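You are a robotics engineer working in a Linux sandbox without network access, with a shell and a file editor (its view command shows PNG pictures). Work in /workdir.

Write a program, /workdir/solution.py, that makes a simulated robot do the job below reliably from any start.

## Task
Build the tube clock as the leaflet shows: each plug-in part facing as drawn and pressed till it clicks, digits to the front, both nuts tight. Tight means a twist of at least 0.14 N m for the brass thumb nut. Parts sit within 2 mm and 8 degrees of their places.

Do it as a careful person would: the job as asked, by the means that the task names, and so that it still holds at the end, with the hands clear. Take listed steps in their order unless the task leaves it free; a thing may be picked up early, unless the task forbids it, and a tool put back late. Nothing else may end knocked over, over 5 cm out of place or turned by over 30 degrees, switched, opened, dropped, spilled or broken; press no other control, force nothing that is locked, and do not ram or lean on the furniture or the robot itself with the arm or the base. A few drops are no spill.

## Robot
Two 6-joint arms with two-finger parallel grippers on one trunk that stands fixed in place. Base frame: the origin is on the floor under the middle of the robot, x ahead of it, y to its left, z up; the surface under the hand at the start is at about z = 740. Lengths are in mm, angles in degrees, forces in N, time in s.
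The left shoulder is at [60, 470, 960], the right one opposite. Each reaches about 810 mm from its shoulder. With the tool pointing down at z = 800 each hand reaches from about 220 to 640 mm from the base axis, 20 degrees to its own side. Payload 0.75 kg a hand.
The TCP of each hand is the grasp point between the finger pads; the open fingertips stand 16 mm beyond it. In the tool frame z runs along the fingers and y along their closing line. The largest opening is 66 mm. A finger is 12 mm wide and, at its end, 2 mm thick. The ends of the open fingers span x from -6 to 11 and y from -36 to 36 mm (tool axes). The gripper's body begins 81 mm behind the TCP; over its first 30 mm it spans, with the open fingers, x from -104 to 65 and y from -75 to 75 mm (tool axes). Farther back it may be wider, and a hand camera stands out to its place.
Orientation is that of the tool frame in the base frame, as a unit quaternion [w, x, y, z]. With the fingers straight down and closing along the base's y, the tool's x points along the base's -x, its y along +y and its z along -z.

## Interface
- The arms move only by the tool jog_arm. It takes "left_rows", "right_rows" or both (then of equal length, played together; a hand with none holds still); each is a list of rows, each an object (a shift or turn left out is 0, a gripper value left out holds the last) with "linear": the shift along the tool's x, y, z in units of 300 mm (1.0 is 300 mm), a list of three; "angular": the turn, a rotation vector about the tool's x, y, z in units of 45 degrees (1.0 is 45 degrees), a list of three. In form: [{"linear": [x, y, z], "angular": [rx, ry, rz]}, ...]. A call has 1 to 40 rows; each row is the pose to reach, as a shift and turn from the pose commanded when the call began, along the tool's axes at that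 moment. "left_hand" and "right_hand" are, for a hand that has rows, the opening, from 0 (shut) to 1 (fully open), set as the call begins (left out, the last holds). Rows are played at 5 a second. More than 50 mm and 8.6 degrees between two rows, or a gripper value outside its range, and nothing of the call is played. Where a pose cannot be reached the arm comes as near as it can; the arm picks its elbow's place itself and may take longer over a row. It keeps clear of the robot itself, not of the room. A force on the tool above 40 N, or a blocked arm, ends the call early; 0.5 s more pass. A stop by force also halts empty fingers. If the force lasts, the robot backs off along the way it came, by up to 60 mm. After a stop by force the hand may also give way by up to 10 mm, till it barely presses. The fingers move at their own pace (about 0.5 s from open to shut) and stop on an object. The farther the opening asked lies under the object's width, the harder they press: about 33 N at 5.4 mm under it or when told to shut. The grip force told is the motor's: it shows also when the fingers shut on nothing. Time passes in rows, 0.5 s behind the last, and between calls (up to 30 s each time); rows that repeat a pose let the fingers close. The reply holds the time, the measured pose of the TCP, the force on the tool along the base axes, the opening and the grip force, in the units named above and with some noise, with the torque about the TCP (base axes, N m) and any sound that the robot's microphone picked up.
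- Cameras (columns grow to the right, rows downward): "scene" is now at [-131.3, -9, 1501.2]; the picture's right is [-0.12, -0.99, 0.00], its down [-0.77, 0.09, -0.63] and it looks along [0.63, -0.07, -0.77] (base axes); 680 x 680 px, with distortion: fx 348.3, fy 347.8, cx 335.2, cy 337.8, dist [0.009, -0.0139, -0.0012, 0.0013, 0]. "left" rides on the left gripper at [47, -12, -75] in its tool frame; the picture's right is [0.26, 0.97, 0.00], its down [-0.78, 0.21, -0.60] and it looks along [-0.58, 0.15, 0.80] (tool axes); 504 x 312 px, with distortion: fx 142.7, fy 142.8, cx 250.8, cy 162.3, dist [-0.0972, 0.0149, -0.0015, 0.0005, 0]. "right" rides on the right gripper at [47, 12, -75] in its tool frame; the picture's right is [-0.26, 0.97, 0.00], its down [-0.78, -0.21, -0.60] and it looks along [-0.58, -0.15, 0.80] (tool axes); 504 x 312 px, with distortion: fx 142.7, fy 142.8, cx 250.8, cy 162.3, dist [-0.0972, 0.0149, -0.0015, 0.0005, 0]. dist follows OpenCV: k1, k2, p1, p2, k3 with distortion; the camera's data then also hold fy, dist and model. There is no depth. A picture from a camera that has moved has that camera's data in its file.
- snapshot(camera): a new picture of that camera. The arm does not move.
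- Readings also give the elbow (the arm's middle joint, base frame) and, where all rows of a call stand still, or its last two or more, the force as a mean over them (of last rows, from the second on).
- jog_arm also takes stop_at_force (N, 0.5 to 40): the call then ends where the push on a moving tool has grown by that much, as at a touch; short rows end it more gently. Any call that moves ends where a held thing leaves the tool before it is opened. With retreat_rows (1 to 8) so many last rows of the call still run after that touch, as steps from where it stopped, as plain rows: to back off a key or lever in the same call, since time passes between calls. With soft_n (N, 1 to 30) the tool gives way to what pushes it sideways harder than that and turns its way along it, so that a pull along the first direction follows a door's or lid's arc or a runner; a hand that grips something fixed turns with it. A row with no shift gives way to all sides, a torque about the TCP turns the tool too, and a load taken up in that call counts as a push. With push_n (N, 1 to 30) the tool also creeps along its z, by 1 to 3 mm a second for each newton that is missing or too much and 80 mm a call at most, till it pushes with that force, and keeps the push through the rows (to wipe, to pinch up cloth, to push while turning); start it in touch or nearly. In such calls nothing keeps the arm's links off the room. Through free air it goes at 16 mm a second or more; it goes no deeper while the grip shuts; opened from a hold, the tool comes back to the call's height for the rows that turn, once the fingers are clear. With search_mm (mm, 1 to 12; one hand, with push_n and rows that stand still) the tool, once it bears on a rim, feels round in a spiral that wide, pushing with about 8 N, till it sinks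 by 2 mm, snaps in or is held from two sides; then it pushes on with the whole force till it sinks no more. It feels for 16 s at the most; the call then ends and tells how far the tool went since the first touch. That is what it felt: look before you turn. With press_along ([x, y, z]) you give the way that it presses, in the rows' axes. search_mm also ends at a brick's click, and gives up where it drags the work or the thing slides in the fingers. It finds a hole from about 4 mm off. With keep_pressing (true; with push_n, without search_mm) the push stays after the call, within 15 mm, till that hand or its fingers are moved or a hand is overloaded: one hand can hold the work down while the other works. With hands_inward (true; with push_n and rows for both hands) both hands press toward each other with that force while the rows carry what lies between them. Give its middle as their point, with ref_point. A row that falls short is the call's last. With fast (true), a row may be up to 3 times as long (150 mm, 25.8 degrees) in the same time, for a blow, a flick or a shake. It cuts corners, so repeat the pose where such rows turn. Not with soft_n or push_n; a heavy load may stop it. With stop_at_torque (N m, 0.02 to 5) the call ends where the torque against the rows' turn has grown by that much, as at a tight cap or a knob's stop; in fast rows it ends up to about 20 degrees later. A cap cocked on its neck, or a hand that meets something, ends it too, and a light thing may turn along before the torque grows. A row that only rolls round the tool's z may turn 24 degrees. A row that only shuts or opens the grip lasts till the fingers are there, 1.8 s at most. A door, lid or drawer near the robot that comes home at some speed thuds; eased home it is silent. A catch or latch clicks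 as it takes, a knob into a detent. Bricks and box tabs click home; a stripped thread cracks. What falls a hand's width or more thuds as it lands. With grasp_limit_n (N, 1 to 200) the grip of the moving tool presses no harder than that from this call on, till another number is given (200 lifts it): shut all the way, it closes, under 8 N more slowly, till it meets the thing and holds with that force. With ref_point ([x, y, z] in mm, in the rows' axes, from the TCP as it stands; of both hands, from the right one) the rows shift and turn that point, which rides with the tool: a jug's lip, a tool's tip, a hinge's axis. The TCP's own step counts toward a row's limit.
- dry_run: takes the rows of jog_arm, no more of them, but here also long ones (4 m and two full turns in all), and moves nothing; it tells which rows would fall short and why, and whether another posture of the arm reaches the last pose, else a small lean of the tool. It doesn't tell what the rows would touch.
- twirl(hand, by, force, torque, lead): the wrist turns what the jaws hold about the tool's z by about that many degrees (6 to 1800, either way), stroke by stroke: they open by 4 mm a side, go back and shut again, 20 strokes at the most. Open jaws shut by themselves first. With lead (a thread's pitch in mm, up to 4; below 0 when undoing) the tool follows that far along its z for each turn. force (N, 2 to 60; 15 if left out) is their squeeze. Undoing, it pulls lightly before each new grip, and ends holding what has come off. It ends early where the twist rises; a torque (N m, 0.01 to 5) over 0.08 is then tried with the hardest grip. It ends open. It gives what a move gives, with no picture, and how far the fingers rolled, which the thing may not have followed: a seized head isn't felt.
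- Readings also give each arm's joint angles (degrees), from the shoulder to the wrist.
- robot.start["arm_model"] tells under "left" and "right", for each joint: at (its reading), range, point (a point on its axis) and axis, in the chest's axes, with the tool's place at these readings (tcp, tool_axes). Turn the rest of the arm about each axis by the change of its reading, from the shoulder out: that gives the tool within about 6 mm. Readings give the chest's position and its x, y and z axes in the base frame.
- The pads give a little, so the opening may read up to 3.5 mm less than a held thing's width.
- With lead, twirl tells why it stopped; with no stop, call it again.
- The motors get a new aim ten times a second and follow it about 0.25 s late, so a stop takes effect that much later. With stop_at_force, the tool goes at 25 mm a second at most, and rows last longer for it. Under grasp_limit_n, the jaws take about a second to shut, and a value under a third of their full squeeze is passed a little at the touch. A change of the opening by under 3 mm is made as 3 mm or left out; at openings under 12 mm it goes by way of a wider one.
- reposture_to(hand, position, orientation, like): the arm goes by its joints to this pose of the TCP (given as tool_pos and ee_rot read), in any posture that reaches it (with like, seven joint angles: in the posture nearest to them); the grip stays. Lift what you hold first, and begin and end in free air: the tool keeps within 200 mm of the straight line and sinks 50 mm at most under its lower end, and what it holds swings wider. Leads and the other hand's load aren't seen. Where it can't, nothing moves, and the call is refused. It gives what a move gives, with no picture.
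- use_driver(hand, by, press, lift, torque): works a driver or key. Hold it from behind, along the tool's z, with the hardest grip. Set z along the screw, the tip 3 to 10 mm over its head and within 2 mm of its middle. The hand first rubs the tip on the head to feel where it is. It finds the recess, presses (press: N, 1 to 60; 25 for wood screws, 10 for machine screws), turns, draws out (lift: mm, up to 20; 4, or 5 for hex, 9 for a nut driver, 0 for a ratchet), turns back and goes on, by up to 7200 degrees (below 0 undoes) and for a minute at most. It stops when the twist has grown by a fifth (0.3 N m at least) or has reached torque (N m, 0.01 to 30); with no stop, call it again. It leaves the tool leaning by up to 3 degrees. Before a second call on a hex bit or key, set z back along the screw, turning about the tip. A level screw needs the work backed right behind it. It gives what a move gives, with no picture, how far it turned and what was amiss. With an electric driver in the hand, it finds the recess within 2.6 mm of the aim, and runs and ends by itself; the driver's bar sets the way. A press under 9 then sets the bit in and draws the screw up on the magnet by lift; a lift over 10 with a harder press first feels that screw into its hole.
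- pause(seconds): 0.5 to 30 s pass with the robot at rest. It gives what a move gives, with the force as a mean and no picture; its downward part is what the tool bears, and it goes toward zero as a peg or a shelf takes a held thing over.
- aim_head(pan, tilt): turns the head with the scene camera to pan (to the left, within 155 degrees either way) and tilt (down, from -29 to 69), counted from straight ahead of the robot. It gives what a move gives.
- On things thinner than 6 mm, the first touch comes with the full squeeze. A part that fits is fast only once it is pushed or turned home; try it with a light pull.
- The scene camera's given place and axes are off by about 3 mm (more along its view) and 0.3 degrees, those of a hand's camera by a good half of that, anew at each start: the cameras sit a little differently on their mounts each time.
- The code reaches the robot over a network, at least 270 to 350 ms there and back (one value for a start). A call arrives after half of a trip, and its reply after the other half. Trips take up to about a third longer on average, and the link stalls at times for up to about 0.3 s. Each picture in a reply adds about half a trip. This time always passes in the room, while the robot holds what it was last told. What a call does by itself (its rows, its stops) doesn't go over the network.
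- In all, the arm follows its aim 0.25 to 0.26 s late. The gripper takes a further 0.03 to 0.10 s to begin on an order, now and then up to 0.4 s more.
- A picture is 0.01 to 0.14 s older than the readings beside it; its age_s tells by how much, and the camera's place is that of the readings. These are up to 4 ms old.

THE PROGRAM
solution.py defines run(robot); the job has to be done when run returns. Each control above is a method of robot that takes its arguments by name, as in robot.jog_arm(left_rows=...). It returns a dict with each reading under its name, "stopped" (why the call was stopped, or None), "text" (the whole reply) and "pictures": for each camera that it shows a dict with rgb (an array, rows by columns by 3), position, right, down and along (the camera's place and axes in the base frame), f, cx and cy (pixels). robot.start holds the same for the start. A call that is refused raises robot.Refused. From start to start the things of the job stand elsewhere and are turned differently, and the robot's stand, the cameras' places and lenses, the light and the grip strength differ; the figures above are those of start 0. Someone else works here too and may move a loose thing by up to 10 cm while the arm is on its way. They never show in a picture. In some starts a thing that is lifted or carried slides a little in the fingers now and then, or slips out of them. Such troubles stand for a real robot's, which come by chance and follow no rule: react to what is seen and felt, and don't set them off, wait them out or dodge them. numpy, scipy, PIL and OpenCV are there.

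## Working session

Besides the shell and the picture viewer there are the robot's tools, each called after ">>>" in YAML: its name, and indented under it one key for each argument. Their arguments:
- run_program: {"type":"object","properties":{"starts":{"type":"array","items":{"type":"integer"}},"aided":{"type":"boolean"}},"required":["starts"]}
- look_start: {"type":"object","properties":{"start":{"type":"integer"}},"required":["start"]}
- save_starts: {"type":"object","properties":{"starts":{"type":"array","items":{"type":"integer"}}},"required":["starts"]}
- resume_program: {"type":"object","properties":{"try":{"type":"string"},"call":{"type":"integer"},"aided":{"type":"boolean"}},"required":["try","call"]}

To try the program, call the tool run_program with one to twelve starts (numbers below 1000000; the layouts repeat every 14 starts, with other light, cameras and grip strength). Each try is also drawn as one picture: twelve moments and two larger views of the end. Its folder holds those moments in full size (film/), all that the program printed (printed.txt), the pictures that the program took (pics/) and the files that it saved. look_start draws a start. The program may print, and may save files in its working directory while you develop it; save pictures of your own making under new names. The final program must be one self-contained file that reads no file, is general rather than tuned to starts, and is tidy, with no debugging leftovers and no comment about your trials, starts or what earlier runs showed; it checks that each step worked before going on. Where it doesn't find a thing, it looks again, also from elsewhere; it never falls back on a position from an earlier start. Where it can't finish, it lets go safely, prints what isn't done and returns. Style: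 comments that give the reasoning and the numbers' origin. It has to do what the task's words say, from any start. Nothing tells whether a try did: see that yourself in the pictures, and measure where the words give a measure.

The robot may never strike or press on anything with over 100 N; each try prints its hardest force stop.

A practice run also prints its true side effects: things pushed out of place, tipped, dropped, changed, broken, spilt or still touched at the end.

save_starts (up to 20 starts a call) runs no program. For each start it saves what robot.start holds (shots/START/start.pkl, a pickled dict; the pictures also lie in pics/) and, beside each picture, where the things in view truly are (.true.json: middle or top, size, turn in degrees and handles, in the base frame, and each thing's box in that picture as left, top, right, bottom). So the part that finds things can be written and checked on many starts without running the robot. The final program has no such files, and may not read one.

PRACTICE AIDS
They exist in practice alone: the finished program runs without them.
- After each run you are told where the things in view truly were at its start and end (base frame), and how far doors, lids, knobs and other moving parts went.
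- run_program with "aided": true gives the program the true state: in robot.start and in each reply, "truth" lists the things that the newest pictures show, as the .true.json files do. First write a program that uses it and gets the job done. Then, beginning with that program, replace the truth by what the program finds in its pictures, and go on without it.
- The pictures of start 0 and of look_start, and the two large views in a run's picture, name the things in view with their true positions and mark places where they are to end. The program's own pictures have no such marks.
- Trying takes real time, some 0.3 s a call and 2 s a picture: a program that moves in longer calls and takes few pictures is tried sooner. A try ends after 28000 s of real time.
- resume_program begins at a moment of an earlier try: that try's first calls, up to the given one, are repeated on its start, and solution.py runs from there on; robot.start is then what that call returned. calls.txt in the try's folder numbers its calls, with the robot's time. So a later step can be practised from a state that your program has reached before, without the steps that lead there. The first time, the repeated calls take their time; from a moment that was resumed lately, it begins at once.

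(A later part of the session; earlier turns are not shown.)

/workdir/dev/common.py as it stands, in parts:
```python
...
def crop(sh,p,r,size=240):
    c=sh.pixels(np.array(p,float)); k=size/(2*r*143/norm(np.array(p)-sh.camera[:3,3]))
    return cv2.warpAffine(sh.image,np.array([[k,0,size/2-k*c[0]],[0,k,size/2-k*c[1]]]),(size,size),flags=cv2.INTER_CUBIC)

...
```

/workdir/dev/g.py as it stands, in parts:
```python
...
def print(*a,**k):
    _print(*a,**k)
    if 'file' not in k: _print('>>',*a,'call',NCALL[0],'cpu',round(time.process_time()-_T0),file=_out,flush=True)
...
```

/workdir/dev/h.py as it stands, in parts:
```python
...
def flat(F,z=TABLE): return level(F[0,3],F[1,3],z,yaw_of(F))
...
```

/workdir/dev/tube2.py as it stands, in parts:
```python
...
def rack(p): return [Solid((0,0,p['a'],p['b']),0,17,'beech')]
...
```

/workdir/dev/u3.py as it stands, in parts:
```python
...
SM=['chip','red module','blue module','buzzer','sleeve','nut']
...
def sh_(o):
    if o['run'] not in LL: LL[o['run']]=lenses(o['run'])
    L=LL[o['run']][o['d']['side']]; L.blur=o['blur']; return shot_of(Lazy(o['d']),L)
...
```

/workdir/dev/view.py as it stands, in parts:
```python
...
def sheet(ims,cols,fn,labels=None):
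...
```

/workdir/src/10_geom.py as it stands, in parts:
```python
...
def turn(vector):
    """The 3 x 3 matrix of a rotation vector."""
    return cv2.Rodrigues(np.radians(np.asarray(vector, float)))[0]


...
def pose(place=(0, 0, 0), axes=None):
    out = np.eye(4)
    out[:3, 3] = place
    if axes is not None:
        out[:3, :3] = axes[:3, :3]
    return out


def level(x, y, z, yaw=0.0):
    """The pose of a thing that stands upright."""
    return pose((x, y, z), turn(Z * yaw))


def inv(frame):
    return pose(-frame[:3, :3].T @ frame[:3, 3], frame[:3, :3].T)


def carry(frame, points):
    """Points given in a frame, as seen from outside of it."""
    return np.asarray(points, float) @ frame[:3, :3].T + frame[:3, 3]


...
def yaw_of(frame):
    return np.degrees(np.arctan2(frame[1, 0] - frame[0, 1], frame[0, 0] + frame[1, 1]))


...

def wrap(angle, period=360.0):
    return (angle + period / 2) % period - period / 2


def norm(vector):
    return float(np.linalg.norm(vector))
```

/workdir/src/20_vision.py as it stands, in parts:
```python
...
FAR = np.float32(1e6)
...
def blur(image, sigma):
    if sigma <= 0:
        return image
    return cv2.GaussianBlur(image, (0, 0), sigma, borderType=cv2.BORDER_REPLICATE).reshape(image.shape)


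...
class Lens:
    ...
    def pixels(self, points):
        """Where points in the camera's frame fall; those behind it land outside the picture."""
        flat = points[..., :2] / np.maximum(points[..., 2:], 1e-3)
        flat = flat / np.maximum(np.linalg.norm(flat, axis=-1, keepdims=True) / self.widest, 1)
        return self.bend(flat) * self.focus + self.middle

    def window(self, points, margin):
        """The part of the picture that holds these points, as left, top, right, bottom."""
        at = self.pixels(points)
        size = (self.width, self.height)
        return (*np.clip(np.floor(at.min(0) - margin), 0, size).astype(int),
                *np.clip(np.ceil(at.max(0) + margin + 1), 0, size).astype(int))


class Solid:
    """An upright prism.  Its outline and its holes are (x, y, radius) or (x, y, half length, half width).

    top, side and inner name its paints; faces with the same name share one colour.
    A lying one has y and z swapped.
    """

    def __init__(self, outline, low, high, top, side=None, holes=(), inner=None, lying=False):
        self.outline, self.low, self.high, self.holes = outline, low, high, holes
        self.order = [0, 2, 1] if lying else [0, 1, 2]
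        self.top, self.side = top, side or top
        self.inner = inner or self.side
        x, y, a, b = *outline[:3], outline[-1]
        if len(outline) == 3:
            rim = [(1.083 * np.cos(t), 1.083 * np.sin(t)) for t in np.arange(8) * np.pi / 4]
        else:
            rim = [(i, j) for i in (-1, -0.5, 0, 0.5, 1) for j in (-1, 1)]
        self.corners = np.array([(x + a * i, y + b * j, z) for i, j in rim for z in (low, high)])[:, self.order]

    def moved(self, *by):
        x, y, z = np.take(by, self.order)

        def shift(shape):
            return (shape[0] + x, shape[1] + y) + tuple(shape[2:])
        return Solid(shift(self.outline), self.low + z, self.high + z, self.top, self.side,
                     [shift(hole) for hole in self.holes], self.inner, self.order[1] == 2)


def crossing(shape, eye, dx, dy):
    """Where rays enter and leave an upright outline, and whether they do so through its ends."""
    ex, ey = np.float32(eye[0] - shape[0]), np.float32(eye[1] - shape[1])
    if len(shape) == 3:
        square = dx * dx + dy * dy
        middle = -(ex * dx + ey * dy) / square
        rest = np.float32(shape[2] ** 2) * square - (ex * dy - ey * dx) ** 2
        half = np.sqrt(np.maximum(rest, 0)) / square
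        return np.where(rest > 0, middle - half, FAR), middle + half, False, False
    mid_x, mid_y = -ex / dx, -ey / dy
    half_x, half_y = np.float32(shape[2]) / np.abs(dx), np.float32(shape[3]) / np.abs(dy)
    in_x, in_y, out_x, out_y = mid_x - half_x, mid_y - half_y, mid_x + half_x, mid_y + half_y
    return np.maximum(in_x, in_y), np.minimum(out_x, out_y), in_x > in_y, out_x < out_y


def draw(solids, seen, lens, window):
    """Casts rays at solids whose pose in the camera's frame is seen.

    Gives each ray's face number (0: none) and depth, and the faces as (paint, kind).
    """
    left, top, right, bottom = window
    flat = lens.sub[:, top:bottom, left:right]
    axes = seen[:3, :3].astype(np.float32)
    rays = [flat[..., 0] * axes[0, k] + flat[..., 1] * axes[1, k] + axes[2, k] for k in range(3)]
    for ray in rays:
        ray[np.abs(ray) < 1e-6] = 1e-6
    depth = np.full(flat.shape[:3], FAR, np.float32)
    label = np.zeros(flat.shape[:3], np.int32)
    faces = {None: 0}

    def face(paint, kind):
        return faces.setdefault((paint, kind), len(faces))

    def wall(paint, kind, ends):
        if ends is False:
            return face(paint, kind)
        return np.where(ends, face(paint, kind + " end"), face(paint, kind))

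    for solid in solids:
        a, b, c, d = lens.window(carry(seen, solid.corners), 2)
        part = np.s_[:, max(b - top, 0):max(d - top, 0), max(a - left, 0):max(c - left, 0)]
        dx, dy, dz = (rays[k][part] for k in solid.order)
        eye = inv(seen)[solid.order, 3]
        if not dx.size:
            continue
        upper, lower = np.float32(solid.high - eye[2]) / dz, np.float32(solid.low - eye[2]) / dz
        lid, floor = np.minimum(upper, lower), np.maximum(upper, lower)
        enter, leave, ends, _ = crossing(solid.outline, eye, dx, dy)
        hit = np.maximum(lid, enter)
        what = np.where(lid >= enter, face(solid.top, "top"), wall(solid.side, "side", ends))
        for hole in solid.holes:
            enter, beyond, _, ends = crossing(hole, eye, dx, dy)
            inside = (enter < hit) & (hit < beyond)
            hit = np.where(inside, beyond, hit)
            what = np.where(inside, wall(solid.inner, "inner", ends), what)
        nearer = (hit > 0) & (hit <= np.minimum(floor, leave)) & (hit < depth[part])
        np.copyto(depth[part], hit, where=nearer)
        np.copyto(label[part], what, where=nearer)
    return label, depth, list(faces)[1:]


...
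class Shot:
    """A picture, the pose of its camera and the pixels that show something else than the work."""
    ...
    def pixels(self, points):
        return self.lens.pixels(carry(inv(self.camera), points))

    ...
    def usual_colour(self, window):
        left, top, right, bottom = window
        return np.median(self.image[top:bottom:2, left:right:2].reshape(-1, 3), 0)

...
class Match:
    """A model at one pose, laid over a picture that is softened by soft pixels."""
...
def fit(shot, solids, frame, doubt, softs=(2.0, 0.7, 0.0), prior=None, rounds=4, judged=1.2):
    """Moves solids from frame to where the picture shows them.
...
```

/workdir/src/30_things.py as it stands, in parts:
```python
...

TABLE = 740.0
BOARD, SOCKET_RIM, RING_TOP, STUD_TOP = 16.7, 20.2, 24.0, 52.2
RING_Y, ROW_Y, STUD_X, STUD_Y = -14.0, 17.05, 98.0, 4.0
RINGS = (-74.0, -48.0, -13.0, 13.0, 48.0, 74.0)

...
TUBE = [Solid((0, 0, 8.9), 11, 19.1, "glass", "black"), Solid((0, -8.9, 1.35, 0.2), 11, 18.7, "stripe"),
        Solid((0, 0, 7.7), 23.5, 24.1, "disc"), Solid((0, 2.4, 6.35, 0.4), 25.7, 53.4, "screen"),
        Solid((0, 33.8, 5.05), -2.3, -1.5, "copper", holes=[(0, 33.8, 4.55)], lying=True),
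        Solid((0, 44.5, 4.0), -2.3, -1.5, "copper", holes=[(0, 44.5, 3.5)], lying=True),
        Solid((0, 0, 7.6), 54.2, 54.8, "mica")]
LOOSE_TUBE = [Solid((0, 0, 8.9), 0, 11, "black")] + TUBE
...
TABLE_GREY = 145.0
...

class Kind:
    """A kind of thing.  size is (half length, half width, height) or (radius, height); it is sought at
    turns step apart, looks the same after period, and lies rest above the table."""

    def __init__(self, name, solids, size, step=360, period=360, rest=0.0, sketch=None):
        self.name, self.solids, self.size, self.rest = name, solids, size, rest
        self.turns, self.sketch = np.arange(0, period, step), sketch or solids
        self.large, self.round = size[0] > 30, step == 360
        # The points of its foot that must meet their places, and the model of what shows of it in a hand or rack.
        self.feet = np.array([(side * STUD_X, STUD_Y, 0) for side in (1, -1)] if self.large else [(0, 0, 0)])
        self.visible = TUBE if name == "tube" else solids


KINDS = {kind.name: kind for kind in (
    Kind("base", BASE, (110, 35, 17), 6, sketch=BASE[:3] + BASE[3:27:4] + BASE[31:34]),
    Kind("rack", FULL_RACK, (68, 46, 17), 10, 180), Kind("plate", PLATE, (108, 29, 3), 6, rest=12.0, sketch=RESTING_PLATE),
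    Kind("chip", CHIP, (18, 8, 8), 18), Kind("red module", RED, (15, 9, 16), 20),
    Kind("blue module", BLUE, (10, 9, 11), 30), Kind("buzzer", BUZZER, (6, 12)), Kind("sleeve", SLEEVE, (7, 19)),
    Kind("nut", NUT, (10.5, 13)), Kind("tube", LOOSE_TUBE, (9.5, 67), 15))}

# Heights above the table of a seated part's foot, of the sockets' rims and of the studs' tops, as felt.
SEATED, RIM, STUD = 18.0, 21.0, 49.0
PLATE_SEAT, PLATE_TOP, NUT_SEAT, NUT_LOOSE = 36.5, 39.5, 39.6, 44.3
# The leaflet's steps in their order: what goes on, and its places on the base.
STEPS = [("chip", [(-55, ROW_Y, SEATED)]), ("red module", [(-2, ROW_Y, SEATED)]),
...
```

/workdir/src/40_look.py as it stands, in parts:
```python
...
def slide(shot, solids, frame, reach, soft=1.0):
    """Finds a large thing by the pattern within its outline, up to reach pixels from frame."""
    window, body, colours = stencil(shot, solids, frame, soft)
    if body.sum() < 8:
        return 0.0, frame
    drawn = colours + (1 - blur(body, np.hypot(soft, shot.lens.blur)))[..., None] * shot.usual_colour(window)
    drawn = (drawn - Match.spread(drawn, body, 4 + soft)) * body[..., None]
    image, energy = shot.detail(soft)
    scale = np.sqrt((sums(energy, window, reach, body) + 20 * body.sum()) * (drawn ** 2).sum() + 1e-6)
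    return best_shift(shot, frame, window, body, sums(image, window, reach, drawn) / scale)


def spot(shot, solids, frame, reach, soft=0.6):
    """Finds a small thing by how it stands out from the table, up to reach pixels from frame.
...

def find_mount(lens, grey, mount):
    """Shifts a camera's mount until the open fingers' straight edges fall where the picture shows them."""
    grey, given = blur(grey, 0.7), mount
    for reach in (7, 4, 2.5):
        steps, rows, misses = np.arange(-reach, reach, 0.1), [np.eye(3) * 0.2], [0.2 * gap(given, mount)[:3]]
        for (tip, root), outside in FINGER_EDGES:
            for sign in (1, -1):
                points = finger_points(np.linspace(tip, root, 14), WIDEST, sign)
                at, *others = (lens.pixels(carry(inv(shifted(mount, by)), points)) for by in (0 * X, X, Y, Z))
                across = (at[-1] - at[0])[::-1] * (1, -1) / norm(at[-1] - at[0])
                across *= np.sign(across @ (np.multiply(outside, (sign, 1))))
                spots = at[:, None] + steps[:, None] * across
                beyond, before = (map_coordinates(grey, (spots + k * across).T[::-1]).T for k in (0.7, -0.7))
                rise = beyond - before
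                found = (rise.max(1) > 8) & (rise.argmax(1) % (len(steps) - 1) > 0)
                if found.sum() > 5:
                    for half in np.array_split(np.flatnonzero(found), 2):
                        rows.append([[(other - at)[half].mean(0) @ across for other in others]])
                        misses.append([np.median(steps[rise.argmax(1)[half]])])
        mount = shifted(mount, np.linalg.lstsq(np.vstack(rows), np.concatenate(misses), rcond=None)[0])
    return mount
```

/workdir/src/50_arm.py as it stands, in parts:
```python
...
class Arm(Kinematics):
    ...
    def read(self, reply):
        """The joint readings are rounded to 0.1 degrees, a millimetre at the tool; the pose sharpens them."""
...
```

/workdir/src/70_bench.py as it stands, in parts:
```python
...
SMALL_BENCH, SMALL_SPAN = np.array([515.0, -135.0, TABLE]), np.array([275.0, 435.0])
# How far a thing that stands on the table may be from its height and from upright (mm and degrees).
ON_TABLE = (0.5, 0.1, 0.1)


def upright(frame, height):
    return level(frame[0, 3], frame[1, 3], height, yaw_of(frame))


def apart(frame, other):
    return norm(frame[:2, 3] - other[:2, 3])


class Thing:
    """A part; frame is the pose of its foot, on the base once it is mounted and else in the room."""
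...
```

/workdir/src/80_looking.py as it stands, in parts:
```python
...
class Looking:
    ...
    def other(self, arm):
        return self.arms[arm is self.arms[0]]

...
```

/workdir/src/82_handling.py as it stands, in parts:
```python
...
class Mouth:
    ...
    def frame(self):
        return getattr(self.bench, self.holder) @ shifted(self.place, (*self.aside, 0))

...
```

```bash
cd /workdir && cp -r src src_old_047 && python - <<'EOF'
import re
def sub(f,a,b,n=1):
    s=open(f).read(); assert s.count(a)>=1,(f,a); assert n!=1 or s.count(a)==1,(f,a,s.count(a)); open(f,'w').write(s.replace(a,b))
f='src/20_vision.py'
s=open(f).read()
i=s.index('class Solid:'); j=s.index('def crossing(')
s=s[:i]+'''class Solid:
    """A prism along the z of its frame.  Its outline and its holes are (x, y, radius) or (x, y, half length, half width).

    top, side and inner name its paints; faces with the same name share one colour.
    """

    def __init__(self, outline, low, high, top, side=None, holes=(), inner=None, frame=np.eye(4)):
        self.outline, self.low, self.high, self.holes, self.frame = outline, low, high, holes, frame
        self.top, self.side = top, side or top
        self.inner = inner or self.side
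        x, y, a, b = *outline[:3], outline[-1]
        if len(outline) == 3:
            rim = [(1.083 * np.cos(t), 1.083 * np.sin(t)) for t in np.arange(8) * np.pi / 4]
        else:
            rim = [(i, j) for i in (-1, -0.5, 0, 0.5, 1) for j in (-1, 1)]
        self.corners = carry(frame, [(x + a * i, y + b * j, z) for i, j in rim for z in (low, high)])

    def placed(self, frame):
        return Solid(self.outline, self.low, self.high, self.top, self.side, self.holes, self.inner, frame @ self.frame)

    def moved(self, *by):
        return self.placed(pose(by))


'''+s[j:]
i=s.index('    axes = seen[:3, :3].astype'); j=s.index('        for hole in solid.holes:')
s=s[:i]+'''    depth = np.full(flat.shape[:3], FAR, np.float32)
    label = np.zeros(flat.shape[:3], np.int32)
    faces = {None: 0}

    def face(paint, kind):
        return faces.setdefault((paint, kind), len(faces))

    def wall(paint, kinds, ends):
        if ends is False:
            return face(paint, "top" if "top" in kinds else kinds[1])
        return np.where(ends, face(paint, kinds[0]), face(paint, kinds[1]))

    for solid in solids:
        a, b, c, d = lens.window(carry(seen, solid.corners), 2)
        part = np.s_[:, max(b - top, 0):max(d - top, 0), max(a - left, 0):max(c - left, 0)]
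        if not flat[part].size:
            continue
        back = inv(seen @ solid.frame)
        eye = back[:3, 3]
        dx, dy, dz = (flat[part][..., 0] * x + flat[part][..., 1] * y + z for x, y, z in back[:3, :3].astype(np.float32))
        for ray in (dx, dy, dz):
            ray[np.abs(ray) < 1e-6] = 1e-6
        kinds = ["top" if abs(up) > 0.5 else kind for up, kind in zip(solid.frame[2], ("end", "side", "lid"))]
        upper, lower = np.float32(solid.high - eye[2]) / dz, np.float32(solid.low - eye[2]) / dz
        lid, floor = np.minimum(upper, lower), np.maximum(upper, lower)
        enter, leave, ends, _ = crossing(solid.outline, eye, dx, dy)
        hit = np.maximum(lid, enter)
        what = np.where(lid >= enter, face(solid.top, kinds[2]), wall(solid.side, kinds[:2], ends))
'''+s[j:]
s=s.replace('wall(solid.inner, "inner", ends)','wall(solid.inner, ("inner end", "inner"), ends)')
open(f,'w').write(s)

f='src/30_things.py'
sub(f,'''        Solid((0, 33.8, 5.05), -2.3, -1.5, "copper", holes=[(0, 33.8, 4.55)], lying=True),
        Solid((0, 44.5, 4.0), -2.3, -1.5, "copper", holes=[(0, 44.5, 3.5)], lying=True),
''','''        Solid((0, 33.8, 5.05), 1.5, 2.3, "copper", holes=[(0, 33.8, 4.55)], frame=pose(axes=turn(X * 90))),
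        Solid((0, 44.5, 4.0), 1.5, 2.3, "copper", holes=[(0, 44.5, 3.5)], frame=pose(axes=turn(X * 90))),
''')
s=open(f).read()
i=s.index('class Kind:'); j=s.index('KINDS = {')
s=s[:i]+'''class Kind:
    """A kind of thing.  size is (half length, half width, height) or (radius, height); it is sought at
    turns step apart, looks the same after period, and lies rest above the table."""

    def __init__(self, name, solids, size, step=360, period=360, rest=0.0, sketch=None, part=None):
        self.name, self.solids, self.size, self.rest = name, solids, size, rest
        self.part, self.fallen = part or name, part is not None
        self.turns, self.sketch = np.arange(0, period, step), sketch or solids
        self.large, self.round = size[0] > 30, step == 360
        # The points of its foot that must meet their places, and the model of what shows of it in a hand or rack.
        self.feet = np.array([(side * STUD_X, STUD_Y, 0) for side in (1, -1)] if self.large else [(0, 0, 0)])
        self.visible = TUBE if name == "tube" else solids

    def toppled(self, roll, spin=0, step=20):
        """The part rolled over about x, as a kind of its own.  On its side, its top points along -y."""
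        axes = turn(X * roll) @ turn(Z * spin)
        length, width, height = np.abs(axes) @ (self.size[0], self.size[-2], self.size[-1] / 2)
        solids = [solid.placed(pose(Z * height, axes) @ pose(-Z * self.size[-1] / 2)) for solid in self.solids]
        if roll == 180:
            return Kind("upturned " + self.name, solids, self.size, 360 / len(self.turns), part=self.name)
        return Kind("fallen " + self.name, solids, (length, width, 2 * height), step, part=self.name)


'''+s[j:]
s=s.replace('''
# Heights above the table of a seated''','''# The ways in which each small part can come to rest.  A sleeve is the same at both ends.
LIES = {name: [KINDS[name]] + [KINDS[name].toppled(*lie) for lie in lies] for name, lies in (
    ("chip", [(180,), (90, 0), (90, 180)]), ("red module", [(180,), (90, 0), (90, 180), (90, 90), (90, 270)]),
    ("blue module", [(180,), (90, 0), (90, 180), (90, 90), (90, 270)]), ("buzzer", [(180,), (90,)]),
    ("sleeve", [(90,)]), ("nut", [(180,), (90,)]), ("tube", [(90, spin, 12) for spin in (0, 90, 180, 270)]))}

# Heights above the table of a seated''')
open(f,'w').write(s)

f='src/40_look.py'
sub(f,'def find_mount(','''def merit(match, solids):
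    """How well a small thing fits, on the mean with free colours and with its own; 0 where it is far too bright or dark."""
    plain = Match(match.shot, solids, match.frame, 1.2, stiff=1e5)
    if min(match.shown, plain.shown) < 0.3:
        return 0.0
    light = plain.gain * TABLE_GREY / match.shot.usual_colour((0, 0, None, match.shot.lens.height * 2 // 3)).mean()
    return (match.score + plain.score) / 2 if 0.3 < light < 2.0 else 0.0


def recognise(shot, kind, frame, span, known=True):
    """The best (merit, pose) of a small thing within span of frame, seen from near by.

    Near-square parts fit fairly well a quarter turn round, so each quarter is tried in full.  The hand's shadow
    can draw spot away from a dark part, so a known pose is tried as it is, too.
    """
    reach, quarters = span * shot.lens.focus[0] / norm(frame[:3, 3] - shot.camera[:3, 3]), {}
    square = [0] if kind.round else range(0, 360, 90)
    for yaw in kind.turns if span > 10 else square:
        quarters.setdefault(round(yaw / 90) % 4, []).append(spot(shot, kind.solids, frame @ level(0, 0, 0, yaw), reach))
    starts = [max(quarter, key=first_of)[1] for quarter in quarters.values()]
    starts += [frame @ level(0, 0, 0, yaw) for yaw in square if known]
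    matches = [fit(shot, kind.solids, start, (4, 4, *ON_TABLE, 0.01 if kind.round else 10), (3, 1.5, 0.7, 0))
               for start in starts]
    return max(((merit(match, kind.solids), upright(match.frame, frame[2, 3])) for match in matches), key=first_of)


def stripe_angle(shot, frame):
    """How far round a tube's foot its stripe lies from the front of frame; None where no stripe stands out."""
    angles = np.arange(-50, 50.1, 0.5)
    ring = np.radians(angles)
    points = [np.c_[8.9 * np.sin(ring), -8.9 * np.cos(ring), np.full(len(ring), z)] for z in np.arange(8, 16, 0.5)]
    at = shot.pixels(carry(frame, points))[..., ::-1].transpose(2, 0, 1)
    rows = map_coordinates(shot.image.mean(2), at)[map_coordinates(shot.hidden * 1.0, at, order=1).max(1) < 0.05]
    if len(rows) < 3:
        return None
    # The stripe is 17 degrees wide, so each place is compared with those 18 degrees to either side.
    rise = blur(np.median(rows[:, 36:-36] - (rows[:, :-72] + rows[:, 72:]) / 2, 0)[None], 6)[0]
    return float(angles[36 + rise.argmax()]) if rise.max() > 4 else None


def find_mount(''')
# move upright/ON_TABLE up front
f='src/70_bench.py'
sub(f,'''# How far a thing that stands on the table may be from its height and from upright (mm and degrees).
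ON_TABLE = (0.5, 0.1, 0.1)


def upright(frame, height):
    return level(frame[0, 3], frame[1, 3], height, yaw_of(frame))


def apart(frame, other):
    return norm(frame[:2, 3] - other[:2, 3])
''','')
sub('src/10_geom.py','def wrap(','''def upright(frame, height):
    return level(frame[0, 3], frame[1, 3], height, yaw_of(frame))


def apart(frame, other):
    return norm(frame[:2, 3] - other[:2, 3])


def wrap(''')
sub('src/30_things.py','TABLE = 740.0\n','''TABLE = 740.0
# How far a thing that stands on the table may be from its height and from upright (mm and degrees).
ON_TABLE = (0.5, 0.1, 0.1)
''')
EOF
cd dev; cat > u7.py <<'EOF'
from common import *
import time
from multiprocessing import Pool
from u3 import sh_,C,N,SM
def work(a):
    k,o=a; rng=np.random.default_rng(k); shot=sh_(o); R={}
    for name in SM:
        if name==o['name']:
            t=o['true']; f=level(*(np.array(t['centre'][:2])+rng.normal(0,2,2)),TABLE,t['yaw']+rng.uniform(-12,12)+90*rng.integers(4))
        elif (o['name'] is None and o['aim'][0]<700) or k%8==0: f=level(*o['aim'][:2],TABLE,rng.uniform(0,360))
        else: continue
        R[name]=recognise(shot,KINDS[name],f,25)
    return dict(o,R=R)
if __name__=='__main__':
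    t=time.time()
    with Pool(2) as p: O=p.map(work,list(enumerate(C+N)),4)
    print(time.time()-t)
    for name in SM:
        P=[];Ng=[]
        for o in O:
            if name not in o['R']: continue
            s,F=o['R'][name]; tag=o['run'][-2:]+'#%d'%o['i']
            if o['name']==name:
                t=o['true']; P.append((round(s,2),round(norm(F[:2,3]-t['centre'][:2])),0 if KINDS[name].round else round(abs(wrap(yaw_of(F)-t['yaw']))),tag))
            else: Ng.append((round(s,2),tag+' '+str(o['name'])[:4]))
        print('==',name,sorted(P)[:4],[p for p in P if p[1]>8 or p[2]>4]); print('    neg',sorted(Ng)[::-1][:6])
EOF
export OMP_NUM_THREADS=1; timeout 570 python u7.py
```

```text
167.43623280525208
== chip [(-0.22, 8, 179, '22#23'), (0.44, 19, 90, '21#24'), (0.63, 2, 1, '16#26'), (0.68, 2, 1, '25#23')] [(0.44, 19, 90, '21#24'), (-0.22, 8, 179, '22#23')]
    neg [(0.81, '17#24 None'), (0.71, '21#56 slee'), (0.64, '22#8 None'), (0.53, '23#39 blue'), (0.53, '15#56 buzz'), (0.52, '14#9 None')]
== red module [(0.74, 4, 0, '24#30'), (0.76, 5, 0, 't5#30'), (0.8, 5, 0, '21#29'), (0.83, 4, 0, '17#25')] []
    neg [(0.76, '17#24 None'), (0.57, '17#10 None'), (0.55, '14#18 None'), (0.54, '23#39 blue'), (0.51, '22#11 None'), (0.5, '22#14 None')]
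== blue module [(0.68, 3, 0, '17#31'), (0.75, 6, 0, 't5#36'), (0.77, 2, 3, '15#40'), (0.79, 6, 1, 't5#35')] []
    neg [(0.81, '17#24 None'), (0.64, '22#8 None'), (0.57, '15#31 red '), (0.46, '17#25 red '), (0.44, '21#56 slee'), (0.44, '17#56 slee')]
== buzzer [(0.95, 4, 0, '19#47'), (0.96, 5, 0, '21#42'), (0.97, 2, 0, '15#57'), (0.97, 2, 0, '23#66')] []
    neg [(0.78, '21#35 blue'), (0.77, '14#35 blue'), (0.75, '20#39 blue'), (0.74, '18#35 blue'), (0.7, '23#39 blue'), (0.66, '17#24 None')]
== sleeve [(0.84, 5, 0, '21#57'), (0.92, 6, 0, '18#60'), (0.94, 2, 0, '17#56'), (0.94, 5, 0, 't5#53')] []
    neg [(0.99, '19#28 chip'), (0.96, 't2#44 buzz'), (0.67, '22#19 None'), (0.42, '22#17 None'), (0.39, '14#14 None'), (0.34, '22#11 None')]
== nut [(0.5, 3, 0, '19#76'), (0.66, 4, 0, '17#69'), (0.68, 3, 0, '19#75'), (0.8, 7, 0, 't5#67')] []
    neg [(0.75, '17#24 None'), (0.62, '22#9 None'), (0.61, '22#19 None'), (0.56, '17#10 None'), (0.52, '23#39 blue'), (0.5, '22#24 None')]
```

```bash
cd /workdir/dev; cat > u8.py <<'EOF'
from common import *
from u3 import sh_,C,N,SM
ims=[]
for k,o in enumerate(C+N):
    tag=o['run'][-2:]+'#%d'%o['i']
    if (tag in('22#23','21#24','16#26','25#23') and o['name']=='chip') or (tag in ('19#76','19#75','17#69') and o['name']=='nut'):
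        shot=sh_(o); t=o['true']; kind=KINDS[o['name']]
        m=max((fit(shot,kind.solids,level(t['centre'][0]+dx,t['centre'][1]+dy,TABLE,t['yaw']),(4,4,*ON_TABLE,10),(2,1,0)) for dx in (-3,0,3) for dy in (-3,0,3)),key=score_of)
        p=Match(shot,kind.solids,m.frame,1.2,stiff=1e5)
        print(tag,m.score,p.score,merit(m,kind.solids),p.gain*145/shot.usual_colour((0,0,None,208)).mean(),m.frame[:2,3]-t['centre'][:2])
        ims+=[crop(shot,carry(m.frame,4*Z),32,210),crop(Shot(np.pad(m.drawn,((m.window[1],0),(m.window[0],0),(0,0))),shot.lens,shot.camera),carry(m.frame,4*Z),32,210)]
sheet(ims,8,'/workdir/v/a.png')
EOF
export OMP_NUM_THREADS=1; timeout 570 python u8.py
```

```text
16#26 0.6915237009525299 0.5617703795433044 0.6266470402479172 1.380074 [ 1.99 -0.22]
17#69 0.6128214001655579 0.7539269924163818 0.6833741962909698 0.6904112 [3.36 1.16]
19#75 0.703248143196106 0.7114630341529846 0.7073555886745453 0.84421855 [3.04 0.05]
19#76 0.5255120694637299 0.5269122123718262 0.526212140917778 0.76941967 [ 3.17 -0.67]
21#24 0.80013208091259 0.7109459340572357 0.7555390074849129 1.1439958 [-4.15 -1.5 ]
22#23 0.7020058631896973 0.36988091468811035 0.5359433889389038 1.817669 [ 0.75 -5.54]
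25#23 0.7953823506832123 0.5831634998321533 0.6892729252576828 1.3931571 [0.61 1.48]
```

View /workdir/v/a.png

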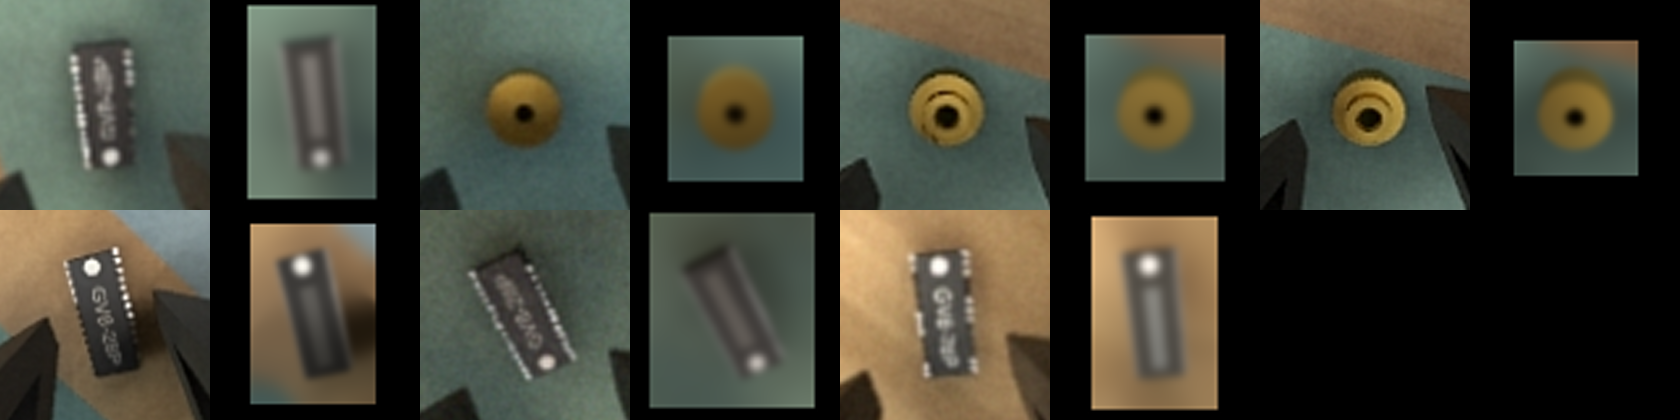

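```bash
cd /workdir && cat > dev/ed.py <<'EOF'
def sub(f,a,b,n=1):
    f='/workdir/src/'+f if '/' not in f else f
    s=open(f).read(); assert s.count(a)>=1,(f,a); assert n!=1 or s.count(a)==1,(f,a,s.count(a)); open(f,'w').write(s.replace(a,b))
def cut(f,a,b,new):
    f='/workdir/src/'+f if '/' not in f else f
    s=open(f).read(); assert s.count(a)==1,(f,a,s.count(a)); i=s.index(a); j=len(s) if b is None else s.index(b,i); open(f,'w').write(s[:i]+new+s[j:])
EOF
cd dev && python - <<'EOF'
from ed import *
f='40_look.py'
cut(f,'def recognise(','def stripe_angle','''def recognise(shot, kind, frame, span, known=True):
    """The best (merit, pose) of a small thing within span of frame, seen from near by.

    Near-square parts fit fairly well a quarter turn round, so each quarter is tried in full.  Sheen can make a dark
    part stand out less than the hand's shadow does, so a known pose is also tried as it is and by its pattern.
    """
    scale, quarters = shot.lens.focus[0] / norm(frame[:3, 3] - shot.camera[:3, 3]), {}
    square = [0] if kind.round else range(0, 360, 90)
    for yaw in kind.turns if span > 10 else square:
        found = spot(shot, kind.solids, frame @ level(0, 0, 0, yaw), span * scale)
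        quarters.setdefault(round(yaw / 90) % 4, []).append(found)
    starts = [max(quarter, key=first_of)[1] for quarter in quarters.values()]
    if known:
        patterns = [slide(shot, kind.solids, frame @ level(0, 0, 0, yaw), 8 * scale) for yaw in square]
        starts += [frame] + [found for _, found in sorted(patterns, key=first_of)[-2:]]
    matches = [fit(shot, kind.solids, start, (4, 4, *ON_TABLE, 0.01 if kind.round else 10), (2, 1, 0)) for start in starts]
    return max(((merit(match, kind.solids), upright(match.frame, frame[2, 3])) for match in matches), key=first_of)


''')
sub(f,'0.3 < light < 2.0','0.3 < light < 2.2')
sub(f,'"""Finds a large thing by the pattern','"""Finds a thing by the pattern')
EOF
export OMP_NUM_THREADS=1; timeout 570 python u7.py
```

```text
124.96028423309326
== chip [(0.53, 6, 1, '22#23'), (0.62, 2, 1, '16#26'), (0.68, 2, 1, '25#23'), (0.73, 1, 0, '18#24')] []
    neg [(0.81, '17#24 None'), (0.71, '21#56 slee'), (0.55, '22#8 None'), (0.52, '17#9 None'), (0.52, '15#56 buzz'), (0.52, '14#9 None')]
== red module [(0.74, 4, 0, '24#30'), (0.76, 5, 0, 't5#30'), (0.8, 5, 0, '21#29'), (0.83, 4, 0, '17#25')] []
    neg [(0.72, '17#24 None'), (0.59, '22#8 None'), (0.58, '17#10 None'), (0.54, '23#39 blue'), (0.53, '14#18 None'), (0.5, '17#16 None')]
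== blue module [(0.69, 3, 0, '17#31'), (0.75, 6, 0, 't5#36'), (0.77, 2, 3, '15#40'), (0.79, 6, 1, 't5#35')] []
    neg [(0.81, '17#24 None'), (0.68, '22#8 None'), (0.65, '22#9 None'), (0.57, '15#31 red '), (0.46, '17#56 slee'), (0.45, '17#25 red ')]
== buzzer [(0.95, 4, 0, '19#47'), (0.96, 2, 0, 't2#44'), (0.96, 3, 0, '17#37'), (0.97, 2, 0, '15#57')] []
    neg [(0.78, '14#35 blue'), (0.77, '21#35 blue'), (0.76, '20#39 blue'), (0.76, '18#35 blue'), (0.72, '23#39 blue'), (0.66, '17#24 None')]
== sleeve [(0.83, 5, 0, '21#57'), (0.92, 6, 0, '18#60'), (0.94, 2, 0, '17#56'), (0.94, 5, 0, 't5#53')] []
    neg [(0.99, '19#28 chip'), (0.96, 't2#44 buzz'), (0.67, '22#19 None'), (0.41, '22#17 None'), (0.39, '20#39 blue'), (0.38, '21#35 blue')]
== nut [(0.55, 3, 0, '19#76'), (0.67, 3, 0, '17#69'), (0.69, 3, 0, '19#75'), (0.8, 7, 0, 't5#67')] []
    neg [(0.75, '17#24 None'), (0.62, '22#9 None'), (0.61, '22#19 None'), (0.59, '17#10 None'), (0.53, '23#39 blue'), (0.51, '22#24 None')]
```

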